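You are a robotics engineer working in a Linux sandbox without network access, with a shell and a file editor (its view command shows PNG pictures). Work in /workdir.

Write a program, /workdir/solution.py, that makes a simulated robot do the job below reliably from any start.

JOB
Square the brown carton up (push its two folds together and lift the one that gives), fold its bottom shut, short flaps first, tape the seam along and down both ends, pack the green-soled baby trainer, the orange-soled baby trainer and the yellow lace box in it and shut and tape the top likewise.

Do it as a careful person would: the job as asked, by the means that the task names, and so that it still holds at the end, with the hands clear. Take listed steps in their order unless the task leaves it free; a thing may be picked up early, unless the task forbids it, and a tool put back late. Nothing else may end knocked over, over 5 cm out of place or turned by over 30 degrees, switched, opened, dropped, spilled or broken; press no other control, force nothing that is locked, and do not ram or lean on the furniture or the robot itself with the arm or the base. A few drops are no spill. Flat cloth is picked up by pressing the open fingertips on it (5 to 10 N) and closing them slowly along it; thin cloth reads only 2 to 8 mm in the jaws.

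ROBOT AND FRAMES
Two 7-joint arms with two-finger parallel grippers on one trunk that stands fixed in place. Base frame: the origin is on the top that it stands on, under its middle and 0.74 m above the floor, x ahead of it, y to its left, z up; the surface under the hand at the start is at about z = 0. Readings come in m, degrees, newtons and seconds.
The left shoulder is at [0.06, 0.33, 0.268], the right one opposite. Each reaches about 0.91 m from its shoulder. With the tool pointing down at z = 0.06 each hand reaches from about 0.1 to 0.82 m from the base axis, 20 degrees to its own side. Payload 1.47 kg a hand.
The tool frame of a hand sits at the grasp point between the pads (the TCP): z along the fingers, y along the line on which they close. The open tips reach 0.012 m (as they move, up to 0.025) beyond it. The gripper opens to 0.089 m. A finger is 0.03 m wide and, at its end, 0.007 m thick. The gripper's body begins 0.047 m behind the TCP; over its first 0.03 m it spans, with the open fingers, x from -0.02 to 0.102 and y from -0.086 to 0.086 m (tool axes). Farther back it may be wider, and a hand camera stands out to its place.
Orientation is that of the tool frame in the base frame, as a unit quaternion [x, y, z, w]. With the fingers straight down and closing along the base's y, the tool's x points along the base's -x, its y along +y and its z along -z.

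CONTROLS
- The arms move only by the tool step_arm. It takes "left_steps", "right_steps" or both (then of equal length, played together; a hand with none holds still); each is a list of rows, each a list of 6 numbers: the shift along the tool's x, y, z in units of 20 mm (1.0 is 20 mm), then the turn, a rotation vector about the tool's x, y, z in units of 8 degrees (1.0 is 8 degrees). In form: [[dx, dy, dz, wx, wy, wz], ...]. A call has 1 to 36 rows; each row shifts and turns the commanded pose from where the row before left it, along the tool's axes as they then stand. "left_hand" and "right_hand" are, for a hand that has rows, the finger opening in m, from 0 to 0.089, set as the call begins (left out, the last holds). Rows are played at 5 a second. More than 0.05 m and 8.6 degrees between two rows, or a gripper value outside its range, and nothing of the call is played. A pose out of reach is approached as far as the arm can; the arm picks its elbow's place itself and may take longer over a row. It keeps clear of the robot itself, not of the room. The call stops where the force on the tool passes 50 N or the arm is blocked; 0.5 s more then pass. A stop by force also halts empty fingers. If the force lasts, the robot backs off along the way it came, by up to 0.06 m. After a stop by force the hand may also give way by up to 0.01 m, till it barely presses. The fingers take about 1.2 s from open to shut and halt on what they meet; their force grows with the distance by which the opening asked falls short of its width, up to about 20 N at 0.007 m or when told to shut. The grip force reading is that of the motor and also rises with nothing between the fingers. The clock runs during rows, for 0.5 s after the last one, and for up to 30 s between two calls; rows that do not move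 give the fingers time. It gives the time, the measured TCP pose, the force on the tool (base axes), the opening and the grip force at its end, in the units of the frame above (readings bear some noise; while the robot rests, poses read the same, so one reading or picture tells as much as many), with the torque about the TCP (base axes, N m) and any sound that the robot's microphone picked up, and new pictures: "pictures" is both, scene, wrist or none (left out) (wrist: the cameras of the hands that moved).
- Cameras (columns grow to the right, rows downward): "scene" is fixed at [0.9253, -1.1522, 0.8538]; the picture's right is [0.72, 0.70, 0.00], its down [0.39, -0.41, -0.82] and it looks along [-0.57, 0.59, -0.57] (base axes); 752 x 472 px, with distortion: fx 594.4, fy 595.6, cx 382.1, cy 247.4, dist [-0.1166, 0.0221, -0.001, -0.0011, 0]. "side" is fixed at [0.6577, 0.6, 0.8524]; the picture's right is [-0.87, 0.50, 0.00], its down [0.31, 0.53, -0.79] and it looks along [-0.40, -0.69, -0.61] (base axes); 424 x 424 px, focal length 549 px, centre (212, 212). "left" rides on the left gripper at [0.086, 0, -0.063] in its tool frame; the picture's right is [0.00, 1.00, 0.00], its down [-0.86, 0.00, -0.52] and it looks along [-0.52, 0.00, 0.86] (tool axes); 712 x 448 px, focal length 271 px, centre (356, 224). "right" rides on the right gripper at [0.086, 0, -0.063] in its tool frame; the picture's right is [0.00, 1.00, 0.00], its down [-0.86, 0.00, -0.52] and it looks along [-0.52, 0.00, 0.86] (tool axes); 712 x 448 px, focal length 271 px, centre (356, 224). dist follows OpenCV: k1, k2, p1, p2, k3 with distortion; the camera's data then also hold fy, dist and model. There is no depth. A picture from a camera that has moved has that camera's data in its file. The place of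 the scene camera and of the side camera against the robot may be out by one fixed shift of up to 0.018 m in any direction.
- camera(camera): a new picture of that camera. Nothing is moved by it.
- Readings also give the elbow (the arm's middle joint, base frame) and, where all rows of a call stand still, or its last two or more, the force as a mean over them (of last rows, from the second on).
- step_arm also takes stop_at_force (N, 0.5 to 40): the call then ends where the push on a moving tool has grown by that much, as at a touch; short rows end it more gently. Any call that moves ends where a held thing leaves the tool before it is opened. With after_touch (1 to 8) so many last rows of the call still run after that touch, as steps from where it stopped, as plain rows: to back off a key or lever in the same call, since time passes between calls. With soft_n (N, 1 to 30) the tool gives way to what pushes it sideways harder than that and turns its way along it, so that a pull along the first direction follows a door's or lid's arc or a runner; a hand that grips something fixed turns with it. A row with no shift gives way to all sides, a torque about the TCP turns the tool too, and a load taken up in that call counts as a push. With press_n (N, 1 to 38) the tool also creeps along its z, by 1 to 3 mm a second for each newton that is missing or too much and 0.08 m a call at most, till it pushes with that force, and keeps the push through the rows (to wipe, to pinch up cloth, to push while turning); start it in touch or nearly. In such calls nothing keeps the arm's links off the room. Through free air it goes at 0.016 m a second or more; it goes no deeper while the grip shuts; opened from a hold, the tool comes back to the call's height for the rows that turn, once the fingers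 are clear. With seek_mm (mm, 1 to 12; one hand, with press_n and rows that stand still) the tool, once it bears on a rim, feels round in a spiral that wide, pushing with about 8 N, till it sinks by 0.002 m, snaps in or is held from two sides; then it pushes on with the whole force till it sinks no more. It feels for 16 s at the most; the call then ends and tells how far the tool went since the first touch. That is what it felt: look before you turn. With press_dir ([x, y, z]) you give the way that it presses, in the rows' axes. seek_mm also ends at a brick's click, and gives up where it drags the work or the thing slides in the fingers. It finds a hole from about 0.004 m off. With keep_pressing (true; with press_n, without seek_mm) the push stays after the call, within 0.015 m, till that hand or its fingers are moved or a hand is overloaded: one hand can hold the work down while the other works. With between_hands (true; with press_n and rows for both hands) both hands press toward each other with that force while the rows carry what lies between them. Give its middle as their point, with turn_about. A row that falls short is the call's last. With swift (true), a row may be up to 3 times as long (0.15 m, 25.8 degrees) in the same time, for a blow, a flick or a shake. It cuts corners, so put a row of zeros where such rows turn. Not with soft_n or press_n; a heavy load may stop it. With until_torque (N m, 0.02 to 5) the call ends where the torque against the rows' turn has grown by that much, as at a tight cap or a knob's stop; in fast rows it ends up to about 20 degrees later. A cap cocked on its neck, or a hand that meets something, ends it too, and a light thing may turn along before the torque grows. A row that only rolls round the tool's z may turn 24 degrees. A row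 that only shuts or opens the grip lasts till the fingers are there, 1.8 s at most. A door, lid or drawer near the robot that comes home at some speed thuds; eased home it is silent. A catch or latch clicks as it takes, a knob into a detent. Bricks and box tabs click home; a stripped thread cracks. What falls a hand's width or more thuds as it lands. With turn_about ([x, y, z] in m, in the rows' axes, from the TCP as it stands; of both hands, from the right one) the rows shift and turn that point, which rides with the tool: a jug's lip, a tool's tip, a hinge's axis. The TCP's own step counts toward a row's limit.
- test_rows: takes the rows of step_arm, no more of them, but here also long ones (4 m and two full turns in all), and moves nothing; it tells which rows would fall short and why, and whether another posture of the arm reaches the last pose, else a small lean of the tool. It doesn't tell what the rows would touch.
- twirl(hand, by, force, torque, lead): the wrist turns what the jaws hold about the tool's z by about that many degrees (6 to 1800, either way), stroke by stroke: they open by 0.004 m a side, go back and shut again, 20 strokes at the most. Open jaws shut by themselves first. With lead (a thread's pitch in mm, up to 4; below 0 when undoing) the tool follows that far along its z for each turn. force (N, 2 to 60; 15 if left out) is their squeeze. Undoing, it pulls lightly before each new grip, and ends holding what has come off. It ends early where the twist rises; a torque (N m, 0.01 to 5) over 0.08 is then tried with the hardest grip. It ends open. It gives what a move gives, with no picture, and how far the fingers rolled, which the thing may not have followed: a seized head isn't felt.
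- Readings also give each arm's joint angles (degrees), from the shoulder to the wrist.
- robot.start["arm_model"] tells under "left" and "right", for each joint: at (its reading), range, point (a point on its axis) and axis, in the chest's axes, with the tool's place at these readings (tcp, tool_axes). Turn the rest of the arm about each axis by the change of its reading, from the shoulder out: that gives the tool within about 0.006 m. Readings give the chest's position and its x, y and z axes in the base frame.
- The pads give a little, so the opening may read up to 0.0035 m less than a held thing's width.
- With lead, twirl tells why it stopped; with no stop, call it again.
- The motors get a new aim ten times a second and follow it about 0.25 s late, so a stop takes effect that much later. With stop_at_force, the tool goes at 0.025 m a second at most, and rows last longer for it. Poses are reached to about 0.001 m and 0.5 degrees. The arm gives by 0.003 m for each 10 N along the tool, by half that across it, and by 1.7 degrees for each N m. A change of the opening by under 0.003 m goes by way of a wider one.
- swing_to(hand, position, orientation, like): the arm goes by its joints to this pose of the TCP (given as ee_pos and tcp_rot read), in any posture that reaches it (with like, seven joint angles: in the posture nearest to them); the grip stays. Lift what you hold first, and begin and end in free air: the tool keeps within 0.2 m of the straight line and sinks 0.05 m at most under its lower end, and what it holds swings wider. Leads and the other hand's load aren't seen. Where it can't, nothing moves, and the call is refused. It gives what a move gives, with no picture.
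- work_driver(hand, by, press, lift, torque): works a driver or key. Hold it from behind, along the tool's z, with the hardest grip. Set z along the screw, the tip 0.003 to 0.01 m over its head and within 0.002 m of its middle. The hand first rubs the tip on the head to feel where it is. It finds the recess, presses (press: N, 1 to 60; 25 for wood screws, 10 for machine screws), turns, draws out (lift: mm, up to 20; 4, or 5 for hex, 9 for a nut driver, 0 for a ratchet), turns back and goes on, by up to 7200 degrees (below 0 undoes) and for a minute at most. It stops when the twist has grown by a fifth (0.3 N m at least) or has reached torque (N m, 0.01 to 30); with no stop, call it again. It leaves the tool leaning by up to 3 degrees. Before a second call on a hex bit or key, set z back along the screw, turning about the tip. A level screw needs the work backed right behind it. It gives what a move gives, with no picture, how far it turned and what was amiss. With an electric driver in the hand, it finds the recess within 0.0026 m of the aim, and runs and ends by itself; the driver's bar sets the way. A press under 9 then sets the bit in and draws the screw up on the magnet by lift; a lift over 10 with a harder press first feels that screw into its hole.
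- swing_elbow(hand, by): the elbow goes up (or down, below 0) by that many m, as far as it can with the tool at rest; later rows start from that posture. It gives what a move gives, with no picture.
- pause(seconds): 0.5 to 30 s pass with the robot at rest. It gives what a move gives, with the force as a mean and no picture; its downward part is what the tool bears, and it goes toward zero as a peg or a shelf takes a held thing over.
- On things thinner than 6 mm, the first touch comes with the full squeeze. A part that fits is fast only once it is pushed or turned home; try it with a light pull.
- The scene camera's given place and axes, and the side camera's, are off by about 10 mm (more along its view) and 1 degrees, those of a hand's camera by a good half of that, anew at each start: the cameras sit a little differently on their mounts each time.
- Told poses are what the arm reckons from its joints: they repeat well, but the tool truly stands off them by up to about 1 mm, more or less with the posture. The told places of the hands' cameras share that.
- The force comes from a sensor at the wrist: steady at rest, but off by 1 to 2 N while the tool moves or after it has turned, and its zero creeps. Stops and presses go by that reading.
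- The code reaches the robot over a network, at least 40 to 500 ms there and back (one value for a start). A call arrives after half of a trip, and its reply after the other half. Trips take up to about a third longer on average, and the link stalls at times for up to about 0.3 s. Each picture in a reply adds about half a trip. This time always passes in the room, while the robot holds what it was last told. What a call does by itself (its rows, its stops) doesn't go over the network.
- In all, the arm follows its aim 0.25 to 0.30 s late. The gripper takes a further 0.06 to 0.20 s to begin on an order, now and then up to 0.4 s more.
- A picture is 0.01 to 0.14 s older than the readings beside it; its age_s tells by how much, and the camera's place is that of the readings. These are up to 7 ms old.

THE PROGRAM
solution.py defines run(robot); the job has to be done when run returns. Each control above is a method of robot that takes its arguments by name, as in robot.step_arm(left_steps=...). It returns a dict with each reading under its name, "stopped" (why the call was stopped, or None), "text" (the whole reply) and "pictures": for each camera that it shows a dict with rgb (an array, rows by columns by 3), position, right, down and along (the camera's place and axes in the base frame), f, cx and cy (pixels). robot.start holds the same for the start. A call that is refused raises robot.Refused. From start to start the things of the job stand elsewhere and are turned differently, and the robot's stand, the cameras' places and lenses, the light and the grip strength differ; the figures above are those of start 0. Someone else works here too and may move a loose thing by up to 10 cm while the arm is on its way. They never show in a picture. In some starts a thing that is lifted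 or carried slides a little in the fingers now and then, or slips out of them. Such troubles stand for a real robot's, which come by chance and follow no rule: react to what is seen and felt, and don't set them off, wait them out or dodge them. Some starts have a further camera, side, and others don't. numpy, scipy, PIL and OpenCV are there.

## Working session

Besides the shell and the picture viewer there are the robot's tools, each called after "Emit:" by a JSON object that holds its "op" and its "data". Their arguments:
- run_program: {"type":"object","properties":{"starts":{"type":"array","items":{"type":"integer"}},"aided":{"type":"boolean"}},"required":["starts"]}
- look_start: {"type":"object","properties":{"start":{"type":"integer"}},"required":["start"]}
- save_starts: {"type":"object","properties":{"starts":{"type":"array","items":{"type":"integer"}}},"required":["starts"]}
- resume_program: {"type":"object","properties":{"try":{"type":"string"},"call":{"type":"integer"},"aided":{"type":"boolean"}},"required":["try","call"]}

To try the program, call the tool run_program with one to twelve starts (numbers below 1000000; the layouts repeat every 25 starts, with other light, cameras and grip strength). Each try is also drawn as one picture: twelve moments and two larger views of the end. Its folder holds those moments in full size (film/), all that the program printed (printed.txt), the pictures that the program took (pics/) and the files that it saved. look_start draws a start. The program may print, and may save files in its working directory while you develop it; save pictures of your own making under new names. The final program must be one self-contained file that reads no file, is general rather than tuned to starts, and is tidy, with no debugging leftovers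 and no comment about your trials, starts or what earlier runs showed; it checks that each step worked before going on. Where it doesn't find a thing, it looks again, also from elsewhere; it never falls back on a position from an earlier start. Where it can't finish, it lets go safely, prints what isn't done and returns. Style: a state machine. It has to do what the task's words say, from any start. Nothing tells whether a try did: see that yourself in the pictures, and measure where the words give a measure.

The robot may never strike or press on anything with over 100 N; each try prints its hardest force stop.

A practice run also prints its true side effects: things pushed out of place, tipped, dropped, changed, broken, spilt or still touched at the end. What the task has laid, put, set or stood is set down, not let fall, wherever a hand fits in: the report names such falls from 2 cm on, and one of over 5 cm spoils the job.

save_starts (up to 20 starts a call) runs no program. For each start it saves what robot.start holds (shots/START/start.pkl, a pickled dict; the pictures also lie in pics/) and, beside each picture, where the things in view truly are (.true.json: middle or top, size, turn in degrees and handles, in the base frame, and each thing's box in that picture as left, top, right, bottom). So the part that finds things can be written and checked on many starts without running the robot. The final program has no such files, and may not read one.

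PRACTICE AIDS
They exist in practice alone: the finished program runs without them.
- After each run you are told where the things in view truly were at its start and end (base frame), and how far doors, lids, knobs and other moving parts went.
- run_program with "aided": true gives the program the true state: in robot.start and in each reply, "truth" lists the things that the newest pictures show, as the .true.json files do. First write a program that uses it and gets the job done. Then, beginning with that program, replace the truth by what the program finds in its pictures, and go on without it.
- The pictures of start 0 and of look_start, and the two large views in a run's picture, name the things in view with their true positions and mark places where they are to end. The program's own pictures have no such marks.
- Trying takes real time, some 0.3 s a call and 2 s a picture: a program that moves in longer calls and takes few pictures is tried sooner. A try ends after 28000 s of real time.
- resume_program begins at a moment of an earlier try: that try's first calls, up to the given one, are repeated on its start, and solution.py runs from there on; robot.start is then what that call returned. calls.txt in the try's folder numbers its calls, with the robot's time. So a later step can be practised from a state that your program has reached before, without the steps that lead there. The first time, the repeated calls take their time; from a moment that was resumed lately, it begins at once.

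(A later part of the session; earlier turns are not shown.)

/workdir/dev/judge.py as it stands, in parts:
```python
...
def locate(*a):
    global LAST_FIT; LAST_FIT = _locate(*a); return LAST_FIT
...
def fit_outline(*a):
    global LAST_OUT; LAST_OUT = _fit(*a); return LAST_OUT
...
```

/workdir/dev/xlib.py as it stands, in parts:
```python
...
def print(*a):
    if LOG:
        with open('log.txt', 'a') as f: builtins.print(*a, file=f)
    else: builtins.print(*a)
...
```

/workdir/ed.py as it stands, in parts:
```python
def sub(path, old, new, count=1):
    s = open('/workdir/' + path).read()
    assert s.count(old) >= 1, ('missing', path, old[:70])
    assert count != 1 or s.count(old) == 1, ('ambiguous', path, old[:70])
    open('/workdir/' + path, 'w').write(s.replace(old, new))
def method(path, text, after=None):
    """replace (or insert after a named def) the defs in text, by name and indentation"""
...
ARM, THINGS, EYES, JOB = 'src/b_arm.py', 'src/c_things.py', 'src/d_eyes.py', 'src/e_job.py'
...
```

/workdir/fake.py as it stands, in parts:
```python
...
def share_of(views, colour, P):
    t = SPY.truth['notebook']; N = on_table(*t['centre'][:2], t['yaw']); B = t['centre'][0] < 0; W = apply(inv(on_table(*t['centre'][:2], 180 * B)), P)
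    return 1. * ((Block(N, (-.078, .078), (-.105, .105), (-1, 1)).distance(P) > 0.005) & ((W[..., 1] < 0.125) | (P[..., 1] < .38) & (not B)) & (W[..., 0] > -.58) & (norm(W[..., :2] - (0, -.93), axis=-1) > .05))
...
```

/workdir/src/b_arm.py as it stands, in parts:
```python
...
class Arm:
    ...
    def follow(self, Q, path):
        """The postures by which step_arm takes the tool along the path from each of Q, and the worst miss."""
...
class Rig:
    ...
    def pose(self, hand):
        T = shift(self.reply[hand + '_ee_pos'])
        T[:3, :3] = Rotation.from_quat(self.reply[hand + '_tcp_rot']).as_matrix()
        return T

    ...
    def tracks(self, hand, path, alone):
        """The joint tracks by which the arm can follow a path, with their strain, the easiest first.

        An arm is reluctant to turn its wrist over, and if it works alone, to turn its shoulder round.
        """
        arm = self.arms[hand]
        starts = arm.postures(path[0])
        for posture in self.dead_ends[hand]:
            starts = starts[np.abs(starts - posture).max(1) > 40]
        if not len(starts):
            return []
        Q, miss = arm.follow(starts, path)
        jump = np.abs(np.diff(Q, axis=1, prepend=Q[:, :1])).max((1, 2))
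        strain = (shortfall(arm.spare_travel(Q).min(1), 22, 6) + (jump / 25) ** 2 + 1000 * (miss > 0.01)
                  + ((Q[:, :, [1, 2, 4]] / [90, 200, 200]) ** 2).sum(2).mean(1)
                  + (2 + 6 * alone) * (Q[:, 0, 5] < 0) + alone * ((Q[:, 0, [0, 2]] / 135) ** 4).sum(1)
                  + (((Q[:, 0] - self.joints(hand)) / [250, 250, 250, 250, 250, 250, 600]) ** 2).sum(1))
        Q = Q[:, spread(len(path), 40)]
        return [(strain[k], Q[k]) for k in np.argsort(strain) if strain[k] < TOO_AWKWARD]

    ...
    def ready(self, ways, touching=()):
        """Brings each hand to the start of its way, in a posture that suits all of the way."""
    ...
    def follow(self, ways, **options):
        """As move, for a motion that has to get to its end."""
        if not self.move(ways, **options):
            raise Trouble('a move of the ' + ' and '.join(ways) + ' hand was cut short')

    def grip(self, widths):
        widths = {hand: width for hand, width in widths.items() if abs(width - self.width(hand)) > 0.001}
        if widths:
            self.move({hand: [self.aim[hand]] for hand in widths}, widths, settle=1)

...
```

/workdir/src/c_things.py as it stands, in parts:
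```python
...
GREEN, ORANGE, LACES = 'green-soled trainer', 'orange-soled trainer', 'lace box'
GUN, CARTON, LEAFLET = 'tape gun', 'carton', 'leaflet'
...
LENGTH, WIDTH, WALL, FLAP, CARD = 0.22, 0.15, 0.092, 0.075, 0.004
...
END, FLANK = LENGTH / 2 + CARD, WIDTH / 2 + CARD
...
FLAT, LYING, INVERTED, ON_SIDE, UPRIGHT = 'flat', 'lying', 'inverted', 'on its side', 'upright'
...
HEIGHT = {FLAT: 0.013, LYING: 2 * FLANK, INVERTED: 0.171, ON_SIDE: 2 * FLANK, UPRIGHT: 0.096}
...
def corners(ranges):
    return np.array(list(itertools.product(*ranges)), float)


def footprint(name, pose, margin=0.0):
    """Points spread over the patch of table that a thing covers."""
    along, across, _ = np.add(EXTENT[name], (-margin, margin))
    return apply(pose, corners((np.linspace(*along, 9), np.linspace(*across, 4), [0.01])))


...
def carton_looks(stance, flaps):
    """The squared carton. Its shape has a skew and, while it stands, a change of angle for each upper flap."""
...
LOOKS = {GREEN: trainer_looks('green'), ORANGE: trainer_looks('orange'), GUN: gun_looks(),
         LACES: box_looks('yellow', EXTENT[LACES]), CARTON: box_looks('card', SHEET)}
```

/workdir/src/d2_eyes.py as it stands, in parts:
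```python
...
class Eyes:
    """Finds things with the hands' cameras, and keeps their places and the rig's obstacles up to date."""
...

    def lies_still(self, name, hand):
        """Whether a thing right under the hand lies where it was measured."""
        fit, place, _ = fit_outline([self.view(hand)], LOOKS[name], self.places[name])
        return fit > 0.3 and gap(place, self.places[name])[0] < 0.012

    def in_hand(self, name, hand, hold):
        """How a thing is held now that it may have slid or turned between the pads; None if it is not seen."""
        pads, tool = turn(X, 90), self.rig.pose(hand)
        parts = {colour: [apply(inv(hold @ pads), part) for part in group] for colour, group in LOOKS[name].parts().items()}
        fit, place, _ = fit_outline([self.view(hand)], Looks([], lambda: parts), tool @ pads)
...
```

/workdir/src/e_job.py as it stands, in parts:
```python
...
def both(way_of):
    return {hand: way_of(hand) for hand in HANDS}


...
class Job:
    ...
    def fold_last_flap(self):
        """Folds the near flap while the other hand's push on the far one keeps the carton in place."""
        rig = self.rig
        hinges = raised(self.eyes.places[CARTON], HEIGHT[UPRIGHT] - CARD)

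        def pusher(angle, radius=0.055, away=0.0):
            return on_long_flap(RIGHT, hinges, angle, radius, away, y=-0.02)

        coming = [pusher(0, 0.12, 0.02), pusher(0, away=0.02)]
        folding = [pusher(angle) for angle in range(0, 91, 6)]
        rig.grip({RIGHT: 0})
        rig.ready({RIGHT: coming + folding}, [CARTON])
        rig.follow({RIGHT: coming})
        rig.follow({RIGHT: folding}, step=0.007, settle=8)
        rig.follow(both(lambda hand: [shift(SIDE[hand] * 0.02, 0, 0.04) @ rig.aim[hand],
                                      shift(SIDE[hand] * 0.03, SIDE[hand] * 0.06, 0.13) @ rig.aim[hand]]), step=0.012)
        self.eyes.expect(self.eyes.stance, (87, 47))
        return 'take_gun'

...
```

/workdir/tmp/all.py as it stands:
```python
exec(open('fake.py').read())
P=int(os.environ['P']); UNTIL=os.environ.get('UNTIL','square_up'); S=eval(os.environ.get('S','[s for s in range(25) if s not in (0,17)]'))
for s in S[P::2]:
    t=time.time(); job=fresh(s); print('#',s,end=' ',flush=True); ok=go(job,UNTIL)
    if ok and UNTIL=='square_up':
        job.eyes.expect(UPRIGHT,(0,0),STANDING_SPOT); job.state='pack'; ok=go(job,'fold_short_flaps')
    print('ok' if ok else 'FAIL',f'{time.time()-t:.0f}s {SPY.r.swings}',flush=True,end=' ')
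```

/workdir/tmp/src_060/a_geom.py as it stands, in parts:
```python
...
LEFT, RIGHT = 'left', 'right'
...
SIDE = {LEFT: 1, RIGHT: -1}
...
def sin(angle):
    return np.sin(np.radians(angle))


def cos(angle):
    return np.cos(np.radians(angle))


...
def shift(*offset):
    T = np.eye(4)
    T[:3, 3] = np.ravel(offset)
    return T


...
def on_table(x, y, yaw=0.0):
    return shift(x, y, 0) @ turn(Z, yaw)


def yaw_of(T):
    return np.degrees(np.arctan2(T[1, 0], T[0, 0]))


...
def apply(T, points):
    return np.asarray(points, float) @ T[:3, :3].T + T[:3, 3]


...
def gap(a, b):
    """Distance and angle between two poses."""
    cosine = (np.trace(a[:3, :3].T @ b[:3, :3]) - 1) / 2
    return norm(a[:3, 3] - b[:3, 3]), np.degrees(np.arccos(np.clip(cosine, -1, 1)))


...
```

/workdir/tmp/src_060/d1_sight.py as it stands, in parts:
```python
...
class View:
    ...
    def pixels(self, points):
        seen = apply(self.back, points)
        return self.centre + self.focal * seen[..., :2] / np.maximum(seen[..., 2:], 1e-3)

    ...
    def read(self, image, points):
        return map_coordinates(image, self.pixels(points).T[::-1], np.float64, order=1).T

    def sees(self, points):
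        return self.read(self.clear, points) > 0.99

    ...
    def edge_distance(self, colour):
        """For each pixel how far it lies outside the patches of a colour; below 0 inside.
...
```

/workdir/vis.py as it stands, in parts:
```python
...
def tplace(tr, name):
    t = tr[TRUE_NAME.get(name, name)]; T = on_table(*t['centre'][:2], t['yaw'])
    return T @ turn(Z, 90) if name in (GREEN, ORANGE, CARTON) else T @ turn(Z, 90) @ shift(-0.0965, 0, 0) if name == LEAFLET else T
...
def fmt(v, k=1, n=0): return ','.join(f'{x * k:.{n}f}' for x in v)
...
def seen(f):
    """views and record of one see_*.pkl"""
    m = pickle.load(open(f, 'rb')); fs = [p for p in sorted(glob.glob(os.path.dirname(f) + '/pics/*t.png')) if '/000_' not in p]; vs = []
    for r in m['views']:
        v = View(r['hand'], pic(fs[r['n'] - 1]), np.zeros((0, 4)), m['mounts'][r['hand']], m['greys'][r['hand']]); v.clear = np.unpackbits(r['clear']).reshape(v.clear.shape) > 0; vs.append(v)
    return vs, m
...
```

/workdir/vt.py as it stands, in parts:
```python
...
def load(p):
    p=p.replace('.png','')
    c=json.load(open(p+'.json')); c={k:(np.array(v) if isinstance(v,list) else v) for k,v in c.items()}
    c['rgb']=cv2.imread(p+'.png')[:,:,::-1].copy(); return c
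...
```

View /workdir/tmp/m.png

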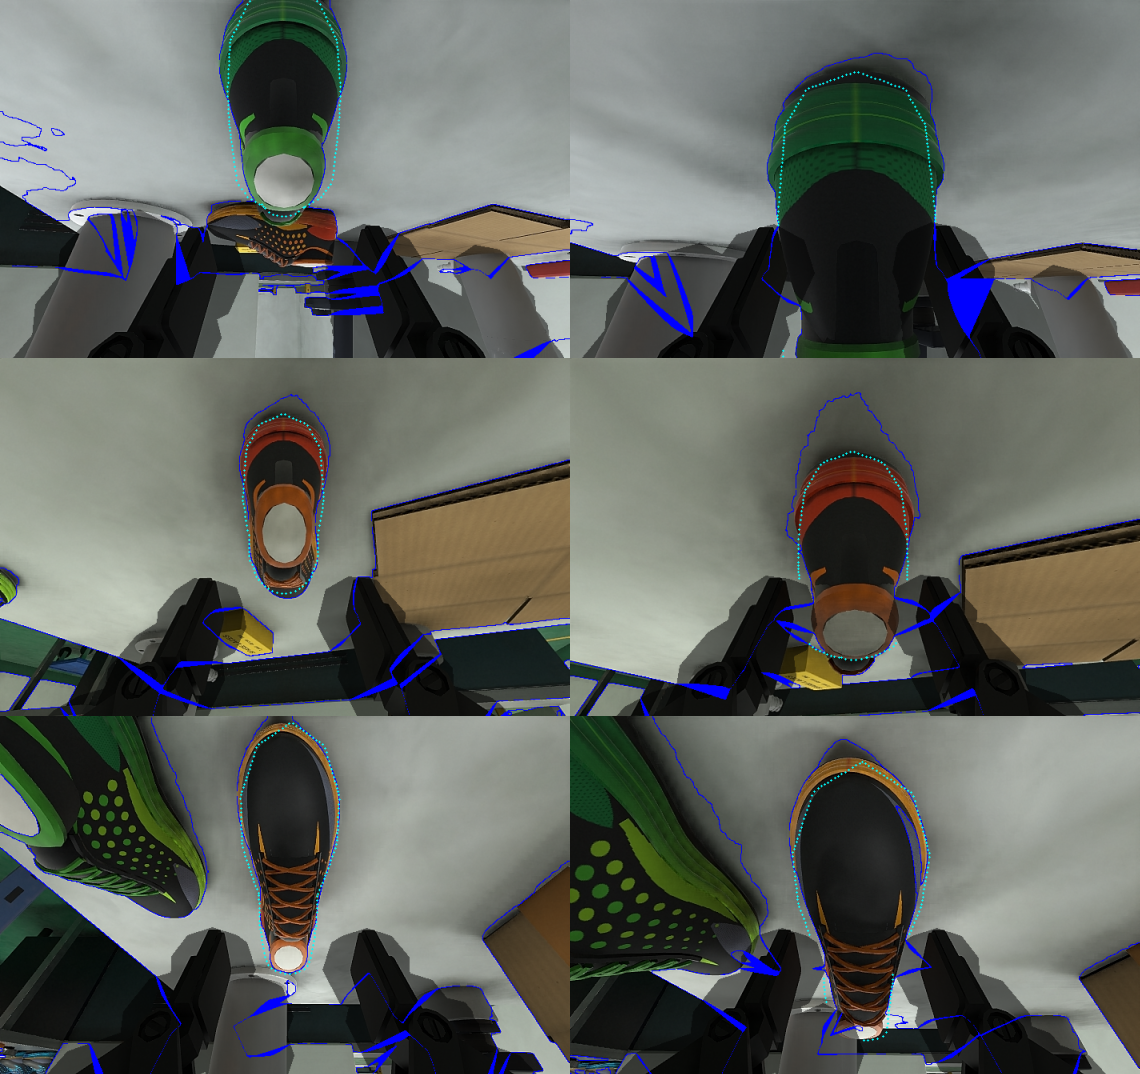

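```bash
cd /workdir && cat > tmp/st.py <<'EOF'
from vis import *
P=int(os.environ['P']); rng=np.random.default_rng(P)
def cover(v,n,T):
    col,parts=next(iter(LOOKS[n].parts().items())); m=np.zeros(v.clear.shape,np.uint8)
    for p in parts: cv2.fillConvexPoly(m,cv2.convexHull(v.pixels(apply(T,p)).astype(np.int32)),1)
    m=(m>0)&v.clear
    return (v.e[m]<0).mean() if m.sum()>50 else 0
out=[]
for f in sorted(glob.glob('runs/0[56]*/see_*_s[gol]*.pkl'))[P::2]:
    vs,m=seen(f); v=vs[0]; n=m['name']; T=m['places'][n]; v.e=v.edge_distance(next(iter(LOOKS[n].parts())))
    moved=gap(tplace(m['truth'],n),T)[0]
    for k in range(3):
        a=rng.uniform(0,360); d=rng.uniform(.03,.07)*(k>0)
        if k==2: a=yaw_of(T)+180*rng.integers(2)+rng.normal(0,10)
        S=shift(d*cos(a),d*sin(a),0)@T
        q,pl,_=fit_outline([v],LOOKS[n],S); out.append((n==LACES,k,moved,d,q,gap(pl,S)[0],cover(v,n,S),v.pose[2,3]))
np.save(f'tmp/st{P}.npy',out)
EOF
T=500 ./par tmp/st.py; python3 - <<'EOF'
import numpy as np
np.set_printoptions(precision=2,suppress=True,linewidth=200)
A=np.vstack([np.load(f'/workdir/tmp/st{p}.npy') for p in (0,1)])
for box in (0,1):
    s=A[(A[:,0]==box)&(A[:,1]==0)&(A[:,2]<.012)]; print('still',len(s),'q',np.sort(s[:,4])[:5],'d',np.sort(s[:,5])[-5:]*1e3,'cover',np.sort(s[:,6])[:5])
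    print('moved',A[(A[:,0]==box)&(A[:,1]==0)&(A[:,2]>.012)][:,[2,4,5,6]].tolist().__repr__()[:0], A[(A[:,0]==box)&(A[:,1]==0)&(A[:,2]>.012)][:,[2,4,5,6]]*[1e3,1,1e3,1])
    for k in (1,2):
        s=A[(A[:,0]==box)&(A[:,1]==k)&(A[:,2]<.012)]
        print(k,len(s),'missed fit',((s[:,4]>.2)&(s[:,5]<.022)).mean(),'old',((s[:,4]>.3)&(s[:,5]<.012)).mean(),'cover',(s[:,6]>.85).mean(),'both',((s[:,6]>.85)&(s[:,5]<.024)).mean(), ((s[:,6]>.85)&(s[:,5]<.024)&(s[:,4]>.15)).mean())
EOF
```

```text
still 64 q [0.23 0.3  0.3  0.32 0.35] d [10.64 13.   13.27 17.35 18.89] cover [0.83 0.83 0.84 0.85 0.86]
moved  [[ 55.44   0.55 142.17   0.01]
 [ 72.11   0.7   65.08   0.35]]
1 64 missed fit 0.140625 old 0.015625 cover 0.03125 both 0.0 0.0
2 64 missed fit 0.15625 old 0.0625 cover 0.234375 both 0.078125 0.0625
still 44 q [0.6  0.63 0.64 0.67 0.68] d [1.56 2.47 2.5  3.33 4.91] cover [0.89 0.92 0.92 0.92 0.93]
moved  []
1 44 missed fit 0.13636363636363635 old 0.0 cover 0.022727272727272728 both 0.022727272727272728 0.022727272727272728
2 44 missed fit 0.06818181818181818 old 0.045454545454545456 cover 0.11363636363636363 both 0.045454545454545456 0.045454545454545456
```

```bash
cd /workdir && python3 - <<'EOF'
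from ed import *
method(EYES,'''
    def lies_still(self, name, hand):
        """Whether a thing right under the hand lies where it was measured."""
        view, place = self.view(hand), self.places[name]
        colour, parts = next(iter(LOOKS[name].parts().items()))
        core = apply(place, np.vstack([0.8 * part + 0.2 * part.mean(0) for part in parts]))
        covered = view.read(view.edge_distance(colour), core)[view.sees(core)] < 0
        return covered.sum() > 0.7 * len(covered) and gap(fit_outline([view], LOOKS[name], place)[1], place)[0] < 0.023
''')
sub(JOB,'''        rig.grip({RIGHT: 0})
        rig.ready({RIGHT: coming + folding}, [CARTON])
        rig.follow({RIGHT: coming})
        rig.follow({RIGHT: folding}, step=0.007, settle=8)
        rig.follow(both(lambda hand: [shift(SIDE[hand] * 0.02, 0, 0.04) @ rig.aim[hand],
                                      shift(SIDE[hand] * 0.03, SIDE[hand] * 0.06, 0.13) @ rig.aim[hand]]), step=0.012)
''','''        leaving = {hand: [shift(SIDE[hand] * 0.02, 0, 0.04) @ T, shift(SIDE[hand] * 0.03, SIDE[hand] * 0.06, 0.13) @ T]
                   for hand, T in ((LEFT, rig.aim[LEFT]), (RIGHT, folding[-1]))}
        rig.grip({RIGHT: 0})
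        rig.ready({RIGHT: coming + folding + leaving[RIGHT]}, [CARTON])
        rig.follow({RIGHT: coming})
        rig.follow({RIGHT: folding}, step=0.007, settle=8)
        rig.follow(leaving, step=0.012)
''')
sub(ARM,"(2 + 6 * alone)","(2 + 3 * alone)")
EOF
cat > tmp/st.py <<'EOF'
from vis import *
P=int(os.environ['P']); rng=np.random.default_rng(P); out=[]
class E: pass
for f in sorted(glob.glob('runs/0[56]*/see_*_s[gol]*.pkl'))[P::2]:
    vs,m=seen(f); v=vs[0]; n=m['name']; T=m['places'][n]; e=E(); e.view=lambda h:v
    moved=gap(tplace(m['truth'],n),T)[0]
    for k in range(3):
        a=rng.uniform(0,360); d=rng.uniform(.03,.07)*(k>0)
        if k==2: a=yaw_of(T)+180*rng.integers(2)+rng.normal(0,10)
        e.places={n:shift(d*cos(a),d*sin(a),0)@T}
        if moved<.012: out.append((k,Eyes.lies_still(e,n,v.hand)))
out=np.array(out); print([(out[out[:,0]==k,1].sum(),(out[:,0]==k).sum()) for k in range(3)])
EOF
T=500 ./par tmp/st.py | sed 's/np.int64//g'
```

```text
[((51), (54)), ((4), (54)), ((6), (54))]
[((54), (54)), ((2), (54)), ((4), (54))]
```

```bash
cd /workdir && grep -n "EXC" runs/060_start19/log.txt runs/060_start21/log.txt runs/060_start4/log.txt runs/060_start6/log.txt| cut -c1-170; grep -B6 -m1 EXC runs/060_start19/log.txt | cut -c1-220;  grep -B7 -m1 "EXC.*take_gun" runs/060_start21/log.txt | cut -c1-250
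```

```text
runs/060_start19/log.txt:37:EXC ['clear_bench', 'set_aside', 'pick', 'follow'] a move of the right hand was cut short
runs/060_start19/log.txt:210:EXC ['tape_first_end', 'roll_on', 'roll_on'] the roller does not meet the carton
runs/060_start21/log.txt:196:EXC ['tape_first_end', 'roll_on', 'roll_on'] the roller does not meet the carton
runs/060_start21/log.txt:232:EXC ['take_gun', 'follow'] a move of the right hand was cut short
runs/060_start21/log.txt:252:EXC ['take_gun', 'follow'] a move of the right hand was cut short
runs/060_start21/log.txt:272:EXC ['take_gun', 'follow'] a move of the right hand was cut short
runs/060_start21/log.txt:286:EXC ['look_again', 'survey', 'survey'] the tape gun is nowhere to be seen
runs/060_start21/log.txt:298:EXC ['look_again', 'survey', 'survey'] the tape gun is nowhere to be seen
runs/060_start21/log.txt:310:EXC ['look_again', 'survey', 'survey'] the tape gun is nowhere to be seen
runs/060_start21/log.txt:322:EXC ['look_again', 'survey', 'survey'] the tape gun is nowhere to be seen
runs/060_start21/log.txt:334:EXC ['look_again', 'survey', 'survey'] the tape gun is nowhere to be seen
runs/060_start21/log.txt:346:EXC ['look_again', 'survey', 'survey'] the tape gun is nowhere to be seen
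runs/060_start4/log.txt:185:EXC ['tape_first_end', 'roll_on', 'roll_on', 'press', 'follow'] a move of the right hand was cut short
runs/060_start4/log.txt:191:EXC ['free_hands', 'lay_gun_down', 'easiest_lift'] the right hand does not get at the tape gun
runs/060_start6/log.txt:209:EXC ['tape_first_end', 'roll_on', 'roll_on', 'press', 'follow'] a move of the right hand was cut short
runs/060_start6/log.txt:332:EXC ['tape_last_end', 'roll_on', 'roll_on'] the roller does not meet the carton
runs/060_start6/log.txt:337:EXC ['free_hands', 'lay_gun_down', 'easiest_lift'] the right hand does not get at the tape gun
  55 st r 272,71,87 F 0,-0,0 w66 | 
    see still orange True q0.46 d7 a1 e -1,0,-1
  57 st r 272,71,45 F -0,0,0 w66 | 
    SEE still orange False q0.36 d19 a11 e -1,0,-1
  59 st r 272,71,45 F -0,0,0 w40 | 
  60 st r 272,71,145 F -0,0,-0 w0 |  stopped in row 8 (right hand): the held thing left the tool; the commanded pose is now the measured one
EXC ['clear_bench', 'set_aside', 'pick', 'follow'] a move of the right hand was cut short
  330 st l 255,99,370 F -0,0,0 w89 | r 255,-170,368 F 0,0,-1 w89 | 
    see carton inverted 271,-34 -0 s0.94 q0.90 e -2,1,-0 -1,-0,9,0,8 
  333 st r 255,-170,368 F 0,0,-1 w55 | 
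    see tape g  163,-533 9 s0.97 q0.99 e -0,-6,-0  
  340 st r 54,-562,30 F -0,1,-1 w55 | 
  341 st r 54,-562,30 F -0,1,-1 w22 | 
  342 st r 90,-556,139 F -0,1,-1 w0 |  stopped in row 8 (right hand): the held thing left the tool; the commanded pose is now the measured one
EXC ['take_gun', 'follow'] a move of the right hand was cut short
```

```bash
cd /workdir && sed -n '196,286p' runs/060_start21/log.txt | grep -E "tape g|held|HELD|st r.*w(22|0) |heard" | cut -c1-150 | head -30; cat tmp/hist.py; R=060_start21 N="red tape gun" python3 - < tmp/hist.py | tail -12 | cut -c1-600
```

```text
  276 st l 271,-92,204 F 0,-1,5 w89 | r 267,68,406 F -0,2,-4 w22 |  heard: rip stopped in row 8 (left hand): the held thing left the tool; the command
  277 st l 272,-66,298 F -0,-0,0 w89 | r 267,61,505 F 0,0,-4 w22 |  heard: rip
    held q0.99 pivot 6.2 roller 2,-0,-25 e 3,0,1 w21.9
  279 sw r 249,64,511 F 0,0,-4 w22 |  heard: snap
  287 st r 70,-559,109 F -1,1,-1 w22 | 
  288 st r 50,-563,29 F -1,0,3 w22 | 
    see tape g  162,-532 9 s0.97 q0.94 e -0,-5,-0  
    see tape g  163,-531 10 s0.94 q0.96 e 0,-4,1  
    see tape g  163,-533 9 s0.97 q0.99 e -0,-6,-0  
  341 st r 54,-562,30 F -0,1,-1 w22 | 
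  342 st r 90,-556,139 F -0,1,-1 w0 |  stopped in row 8 (right hand): the held thing left the tool; the commanded pose is now the measured one
  343 st r 87,-565,270 F -0,-0,-0 w0 | 
    see tape g  164,-530 10 s0.95 q0.97 e 1,-3,1  
    see tape g  163,-532 9 s0.96 q0.99 e -0,-5,0  
  377 st r 55,-562,30 F 0,1,0 w22 | 
  378 st r 203,-538,246 F 0,-1,-1 w0 |  stopped in row 15 (right hand): the held thing left the tool; the commanded pose is now the measured one
  379 st r 200,-539,376 F -0,-0,-0 w0 | 
    see tape g  167,-558 -2 s0.89 q0.98 e 1,-3,0  
    see tape g  167,-560 -2 s0.95 q0.99 e 1,-5,-0  
  413 st r 54,-568,30 F -1,1,-0 w22 | 
  414 st r 348,-580,351 F -0,-0,0 w0 |  stopped in row 25 (right hand): the held thing left the tool; the commanded pose is now the measured one
  415 st r 347,-582,482 F 0,0,-0 w0 | 
    SEE tape g  NO s0.31 q0.00 e 0,0,0  
    SEE tape g  NO s0.30 q0.00 e 0,0,0  
EXC ['look_again', 'survey', 'survey'] the tape gun is nowhere to be seen
import pickle,glob,os,re
for d in sorted(glob.glob('runs/'+os.environ['R'])):
  for name in os.environ['N'].split():
    last=None; o=[]
    for f in sorted(glob.glob(d+'/*_0*.pkl'),key=lambda f:f.split('_')[2]):
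        t=next((t for k,t in pickle.load(open(f,'rb'))['truth'].items() if name in k),None)
        if t and (last is None or max(abs(a-b) for a,b in zip(t['centre'],last))>.004): last=t['centre']; o.append(f"{int(f.split('_')[2])}:{[round(v*1000) for v in last]}y{t['yaw']:.0f}t{t['tilt']}".replace(' ',''))
    print(d[5:],name,*o)
060_start21 red 21:[160,-526,29]y10t0 222:[329,-498,238]y-164t95 241:[261,145,278]y89t89 275:[266,109,267]y95t91 277:[265,87,390]y102t91 291:[162,-527,29]y9t0 378:[166,-555,29]y-2t0 414:[344,-572,49]y-105t90
060_start21 tape 21:[160,-526,29]y10t0 222:[329,-498,238]y-164t95 241:[261,145,278]y89t89 275:[266,109,267]y95t91 277:[265,87,390]y102t91 291:[162,-527,29]y9t0 378:[166,-555,29]y-2t0 414:[344,-572,49]y-105t90
060_start21 gun 21:[160,-526,29]y10t0 222:[329,-498,238]y-164t95 241:[261,145,278]y89t89 275:[266,109,267]y95t91 277:[265,87,390]y102t91 291:[162,-527,29]y9t0 378:[166,-555,29]y-2t0 414:[344,-572,49]y-105t90
```

```bash
cd /workdir && ls runs/060_start21 | grep -v pkl; sed -n '340,343p;377,379p' runs/060_start21/calls.txt | cut -c1-300; grep -l "held thing left" runs/05[5-9]*/log.txt runs/06*/log.txt | while read f; do grep -B1 "w[0-9] |  stopped.*held thing left\|w[0-9] |  heard.*held thing left" $f | grep -v "^--" | cut -c1-70 | paste - - | sed "s|^|${f:5:12} |"; done | cut -c1-160
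```

```text
calls.txt
film
film.png
log.txt
pics
printed.txt
solution.py
340 682.1 s step_arm
341 683.9 s step_arm
342 686.0 s step_arm
343 692.0 s step_arm
377 760.9 s step_arm
378 764.3 s step_arm
379 770.4 s step_arm
059_start11/   30 st l 164,-28,46 F -3,1,5 w35 | 	  31 st l 165,-28,62 F 0,-0,0 w0 |  stopped in row 3 (left hand): the 
059_start11/   390 st l 202,242,34 F 1,-1,4 w43 | 	  391 st l 200,242,132 F 0,0,-0 w0 |  stopped in row 7 (left hand): th
059_start11/     held lace  pick 2,6,-2 w41.9	  428 sw l 260,174,281 F -0,-0,0 w0 |  heard: thud stopped (left hand)
059_start11/   548 st l 330,202,44 F 0,0,0 w41 | 	  549 st l 331,200,120 F 0,-0,0 w0 |  stopped in row 7 (left hand): th
059_start13/ == put_gun_back t=1179 call 592	  596 sw r 350,-642,442 F 1,1,2 w0 |  heard: thud stopped (right hand)
059_start8/l     HELD tape  lay_gun_down 4,0,-8 w22.0	  507 st r 148,-597,212 F -1,-1,0 w0 |  stopped in row 27 (right hand)
060_start19/   59 st r 272,71,45 F -0,0,0 w40 | 	  60 st r 272,71,145 F -0,0,-0 w0 |  stopped in row 8 (right hand): th
060_start21/   341 st r 54,-562,30 F -0,1,-1 w22 | 	  342 st r 90,-556,139 F -0,1,-1 w0 |  stopped in row 8 (right hand): 
060_start21/   377 st r 55,-562,30 F 0,1,0 w22 | 	  378 st r 203,-538,246 F 0,-1,-1 w0 |  stopped in row 15 (right hand)
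060_start21/   413 st r 54,-568,30 F -1,1,-0 w22 | 	  414 st r 348,-580,351 F -0,-0,0 w0 |  stopped in row 25 (right hand)
060_start8/l     held orang pick -1,1,0 w40.9	  92 sw r 296,278,145 F 0,0,0 w0 |  stopped (right hand): the held thi
```

```bash
cd /workdir && python3 - <<'EOF'
from ed import *
sub(EYES,"np.vstack([0.8 * part + 0.2 * part.mean(0) for part in parts])","np.vstack([0.7 * part + 0.3 * part.mean(0) for part in parts])")
EOF
sed -i 's/out.append((k,Eyes.lies_still(e,n,v.hand)))/out.append((k,Eyes.lies_still(e,n,v.hand))); k or out[-1][1] or print(f)/' tmp/st.py; T=500 ./par tmp/st.py | sed 's/np.int64//g'; for s in 4 6; do grep -B4 "EXC.*press" runs/060_start$s/log.txt | cut -c1-200; done; R=060_start4 N="green" python3 - < tmp/hist.py; R=060_start6 N="green orange lace" python3 - < tmp/hist.py
```

```text
runs/060_start11/see_0030_sgree.pkl
runs/060_start13/see_0070_soran.pkl
runs/060_start4/see_0057_soran.pkl
[((51), (54)), ((4), (54)), ((6), (54))]
[((54), (54)), ((3), (54)), ((6), (54))]
  268 st r 249,115,356 F 1,1,-3 w22 | 
  269 st r 250,108,357 F 1,1,-2 w22 | 
  270 st r 249,107,357 F 1,0,-3 w22 |  right hand out of reach, approached as far as the arm can: row 1 (row 1: the arm would meet the other arm; short by 0.004 m and 0.0 degrees)
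    roll inv first 4.2 skew -2.8: -0.2 -0.4
EXC ['tape_first_end', 'roll_on', 'roll_on', 'press', 'follow'] a move of the right hand was cut short
  295 st r 260,114,368 F 0,0,-4 w22 | 
  296 st r 260,106,368 F -0,0,-4 w22 | 
  297 st r 260,106,368 F 0,0,-4 w22 |  right hand out of reach, approached as far as the arm can: row 1 (row 1: the arm would meet the other arm; short by 0.003 m and 0.0 degrees)
    roll inv first 4.2 skew -2.9: 0.0 0.1
EXC ['tape_first_end', 'roll_on', 'roll_on', 'press', 'follow'] a move of the right hand was cut short
060_start4 green 0:[187,161,29]y-84t0 48:[343,370,29]y106t0
060_start6 green 0:[171,301,29]y4t0 36:[231,265,29]y0t0 60:[333,318,29]y91t0
060_start6 orange 0:[182,148,29]y-120t0 82:[312,231,29]y-90t0
060_start6 lace 0:[37,223,13]y-134t0 97:[101,188,13]y-134t0 112:[119,113,13]y-134t0 126:[269,114,13]y-134t0 151:[212,372,13]y30t0
```

```bash
cd /workdir && python3 - <<'EOF'
from vis import *
for f in ['060_start11/see_0030_sgree','060_start13/see_0070_soran','060_start4/see_0057_soran']:
    vs,m=seen(f'runs/{f}.pkl'); view=vs[0]; name=m['name']; place=m['places'][name]
    colour, parts = next(iter(LOOKS[name].parts().items()))
    core = apply(place, np.vstack([0.7 * part + 0.3 * part.mean(0) for part in parts]))
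    c = view.read(view.edge_distance(colour), core)[view.sees(core)] < 0
    print(c.sum(),len(c), fmt(view.pixels(core)[view.sees(core)][~c].mean(0)), fmt(view.pixels(apply(place,(-.042,0,.058)))))
EOF
```

```text
48 72 365,244 366,246
47 72 373,329 376,339
47 70 381,330 386,339
```

```bash
cd /workdir && python3 - <<'EOF'
from ed import *
method(EYES,'''
    def lies_still(self, name, hand):
        """Whether a thing right under the hand lies where it was measured."""
        view, place, looks = self.view(hand), self.places[name], LOOKS[name]
        core = footprint(name, place, -0.01)
        covered = view.read(view.edge_distance(next(iter(looks.parts()))), core)[view.sees(core)] < 0
        return covered.sum() >= 0.72 * len(covered) and gap(fit_outline([view], looks, place)[1], place)[0] < 0.023
''')
EOF
T=500 ./par tmp/st.py | sed 's/np.int64//g'; S="[0,17]" UNTIL=done T=400 ./par tmp/all.py | sed 's/# /\n#/g' | cut -c1-250
```

```text
[((54), (54)), ((3), (54)), ((6), (54))]
[((54), (54)), ((0), (54)), ((7), (54))]

#0 oRp-30    route l none 6s -5,-44,0,132,0,92,-5 > 135,-12,-115,43,12,124,0 143,92,51,30,422,492 0
EXC clear_bench the left arm has no free way [('clear_bench', 232), ('set_aside', 338), ('lay_down', 370), ('ready_alone', 407), ('rest', 402)]
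FAIL 15s 14 
#17 oRp45    plan grasp 5.3 mut 401 | r -46,-34,4,167,-26,85,150 o/r 65,23 lim 11
    route l none 5s -5,-44,0,132,0,92,-5 > 135,-12,-115,43,12,124,0 143,92,51,30,401,475 0
EXC clear_bench the left arm has no free way [('clear_bench', 232), ('set_aside', 338), ('lay_down', 370), ('ready_alone', 407), ('rest', 402)]
FAIL 31s 14 
```

```bash
cd /workdir && for s in 2 13 19; do for st in stand_up fold_short_flaps fold_long_flaps fold_last_flap lay_on_side set_upright; do awk -v st=$st '/^== /{on=($2==st); if(on) printf "\n%s:", substr(st,1,10)} on&&/ st /{ o=""; for(i=1;i<=NF;i++) if($i=="F") o=o" "$(i+1); if (o ~ /[2-9]|1[0-9]/) printf "%s |", o}' runs/060_start$s/log.txt; done; done; echo; grep -h "see carton [iuol]" runs/060_start13/log.txt | cut -c16-100
```

```text
stand_up: -0,9,4 0,-10,3 | 0,10,6 0,-9,5 | -0,-0,0 2,-1,0 |
fold_short: 0,-2,2 1,0,2 | 0,-1,2 1,0,2 |
fold_short: -0,2,4 1,-3,3 |
fold_long_: 0,10,2 0,-10,2 | -0,9,2 1,-11,2 | 2,1,5 -4,2,5 |
fold_last_: -0,3,6 |
lay_on_sid: -1,10,3 3,-12,1 | 0,8,0 1,-8,1 |
set_uprigh: -0,10,3 1,-13,2 | -1,7,2 1,-8,3 |
stand_up: 1,10,3 -1,-11,3 | 0,6,3 -0,-8,1 |
fold_short: 1,-2,2 1,1,2 | 1,-1,2 1,1,2 |
fold_short: 1,2,5 1,-1,5 |
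fold_long_: 4,1,5 -3,-1,5 |
fold_last_: 2,1,6 |
lay_on_sid: 1,11,4 1,-11,3 | 0,6,0 1,-6,1 |
set_uprigh: 1,10,3 1,-11,2 | 0,8,0 1,-8,1 |
stand_up: -0,9,3 -1,-10,3 | 0,6,4 0,-7,0 |
fold_short: 0,-2,2 1,2,2 | 1,-2,2 1,2,2 |
fold_short: 0,2,4 1,-1,4 |
fold_long_: 2,-1,5 -1,1,6 |
fold_last_: -2,-0,6 |
lay_on_sid: -0,14,3 2,-10,2 | 1,7,-2 2,-6,3 |
set_uprigh: 1,2,-0 1,0,0 | 1,2,-1 1,0,0 | -0,12,2 2,-10,2 | 1,9,-1 2,-7,3 | 1,2,-1 1,0,0 |
lying 231,-36 -2 s0.91 q0.85 e -1,1,0 -7 
inverted 269,-34 1 s0.85 q0.79 e 3,0,0 -4,2,4,3,-1 
inverted 267,-37 -0 s0.82 q0.73 e 2,-2,0 -3,0,3,0,-0 
inverted 269,-35 2 s0.90 q0.90 e 1,-0,1 -1,-0,1,0,1 
inverted 268,-33 2 s0.90 q0.81 e 2,-1,0 -2,-0,2,0,2 
inverted 268,-34 2 s0.91 q0.81 e 2,-1,0 -4,0,1,0,2 
upright 262,-35 1 s0.89 q0.90 e 2,1,0 3,3,4,1,1 
upright 266,-35 -0 s0.88 q0.90 e 3,1,-0 3,2,4,0,1 
upright 270,-35 -1 s0.87 q0.93 e 2,1,-0 3,3,4,0,1 
upright 271,-35 -1 s0.85 q0.92 e 3,0,0 3,3,1,1,1 
upright 269,-35 -1 s0.80 q0.86 e 1,-0,-0 1,-0,0,0,1 
upright 277,-36 3 s0.93 q0.93 e 1,-0,0 4,0,11,0,1 
upright 277,-35 3 s0.94 q0.95 e 1,-1,0 4,-0,18,0,20 
```

```bash
cd /workdir && cat > tmp/hy.py <<'EOF'
from vis import *
P=int(os.environ['P']); run=('060_start13','060_start2')[P]
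H=[(FLAT,None),(LYING,None),(INVERTED,(0,0)),(INVERTED,(87,0)),(INVERTED,(87,47)),(INVERTED,(90,90)),(ON_SIDE,None),(UPRIGHT,(0,0)),(UPRIGHT,(54,0)),(UPRIGHT,(87,47)),(UPRIGHT,(90,90))]
last=None
for f in sorted(glob.glob(f'runs/{run}/see_*_carto.pkl')):
    m=pickle.load(open(f,'rb')); h=(m['stance'],m['flaps'])
    if h==last or len(m['views'])>2: continue
    last=h; vs,m=seen(f); k=H.index(h); T=m['places'][CARTON]; o=[]
    for j in (k-1,k,k+1):
        if 0<=j<len(H):
            L=LOOKS[CARTON] if j==0 else carton_looks(*H[j]); r=locate(vs,L,m['area'],m['yaws'],[T]); o.append(f'{r[0]:.2f}({fmt(r[2][1:])})')
    print(h,*o)
EOF
T=500 ./par tmp/hy.py
```

```text
('flat', None) 0.85() 0.53()
('lying', None) 0.30() 0.85() 0.53(27,16,12,-89)
('inverted', (0, 0)) 0.33() 0.79(2,4,3,-1) 0.70(0,4,0,-1)
('inverted', (87, 0)) 0.70(28,3,12,-0) 0.73(0,3,0,-0) 0.30(0,-1,0,30)
('inverted', (87, 47)) 0.71(0,2,0,47) 0.90(-0,1,0,1) 0.78(0,1,0,-4)
('inverted', (90, 90)) 0.81(0,1,0,114) 0.81(-0,2,0,2) 0.55()
('on its side', None) 0.65(0,0,0,-0) 0.78() 0.70(6,-0,15,-1)
('upright', (0, 0)) 0.52() 0.90(3,4,1,1) 0.80(0,4,0,1)
('upright', (54, 0)) 0.86(-0,0,0,1) 0.86(-0,0,0,1) 0.49(0,0,0,47)
('upright', (87, 47)) 0.95(20,58,16,44) 0.93(0,11,0,1) 0.93(-0,-32,0,-43)
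('upright', (90, 90)) 0.91(0,41,0,42) 0.95(-0,18,0,20)
('flat', None) 0.99() 0.50()
('lying', None) 0.35() 0.83() 0.43(-52,20,-19,-32)
('inverted', (0, 0)) 0.30() 0.73(-0,1,0,1) 0.72(0,2,0,-1)
('inverted', (87, 0)) 0.76(18,1,27,1) 0.81(0,1,0,1) 0.41(0,107,0,-3)
('inverted', (87, 47)) 0.92(0,88,0,42) 0.95(-0,-3,0,-5) 0.82(-0,-3,0,-2)
('inverted', (90, 90)) 0.87(-0,40,0,-7) 0.91(-0,-3,0,28) 0.60()
('on its side', None) 0.69(0,0,0,-5) 0.85() 0.71(2,-2,14,-1)
('upright', (0, 0)) 0.55() 0.90(-1,2,-1,1) 0.82(-0,1,0,3)
('upright', (54, 0)) 0.89(0,-0,0,1) 0.86(-0,1,0,-0) 0.74(0,-58,0,0)
('upright', (87, 47)) 0.72(-0,3,0,43) 0.99(0,6,0,-3) 0.99(-0,-36,0,-43)
('upright', (90, 90)) 1.00(-0,41,0,42) 1.00(0,0,0,-1)
```

```bash
cd /workdir && cat > tmp/hy.py <<'EOF'
from vis import *
P=int(os.environ['P']); out=collections.defaultdict(list)
for f in sorted(glob.glob(f'runs/060_start*/see_*_carto.pkl'))[P::2]:
    m=pickle.load(open(f,'rb')); h=(m['stance'],m['flaps'])
    if not h[1] or len(m['views'])>2: continue
    vs,m=seen(f); tr=m['truth']; c=(np.array(tr['brown carton']['centre'])+tr['brown carton back wall']['centre'])/2; T=on_table(*c[:2],yaw_of(m['places'][CARTON]))
    z=HEIGHT[h[0]]+FLAP-.02
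    tips=[corners(((-.05,0,.05),[s*(END-.002)],[z])) for s in (1,-1)]+[corners(([s*(FLANK-.002)],(-.08,0,.08),[z])) for s in (1,-1)]
    out[h].append([np.nanmean(share_of(vs,'card',apply(T,p))) for p in tips])
for h,o in out.items(): print(h,len(o),fmt(np.min(o,0),1,2),'|',fmt(np.max(o,0),1,2))
EOF
T=500 ./par tmp/hy.py | sort
```

```text
('inverted', (0, 0)) 4 1.00,1.00,1.00,0.95 | 1.00,1.00,1.00,1.00
('inverted', (0, 0)) 5 1.00,1.00,1.00,0.90 | 1.00,1.00,1.00,1.00
('inverted', (87, 0)) 5 0.50,0.50,1.00,1.00 | 0.67,0.83,1.00,1.00
('inverted', (87, 0)) 6 0.50,0.67,1.00,1.00 | 0.67,0.83,1.00,1.00
('inverted', (87, 47)) 11 0.50,0.50,0.00,0.00 | 0.67,0.83,0.41,0.00
('inverted', (87, 47)) 9 0.50,0.63,0.00,0.00 | 0.55,0.83,0.50,0.17
('inverted', (90, 90)) 5 0.50,0.50,0.17,0.00 | 0.67,0.83,0.50,0.00
('inverted', (90, 90)) 5 0.50,0.50,0.17,0.00 | 0.67,0.83,0.50,0.00
('upright', (0, 0)) 11 1.00,1.00,1.00,0.98 | 1.00,1.00,1.00,1.00
('upright', (0, 0)) 13 1.00,1.00,1.00,0.54 | 1.00,1.00,1.00,1.00
('upright', (54, 0)) 2 0.50,0.50,1.00,1.00 | 0.50,0.50,1.00,1.00
('upright', (54, 0)) 3 0.50,0.50,1.00,1.00 | 0.50,0.50,1.00,1.00
('upright', (87, 47)) 3 0.50,0.50,0.00,0.00 | 0.50,0.50,0.00,0.00
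('upright', (87, 47)) 4 0.50,0.50,0.00,0.00 | 0.50,0.50,0.32,0.00
('upright', (90, 90)) 2 0.50,0.50,0.00,0.00 | 0.50,0.50,0.00,0.00
('upright', (90, 90)) 3 0.50,0.50,0.00,0.00 | 0.50,0.50,0.11,0.00
```

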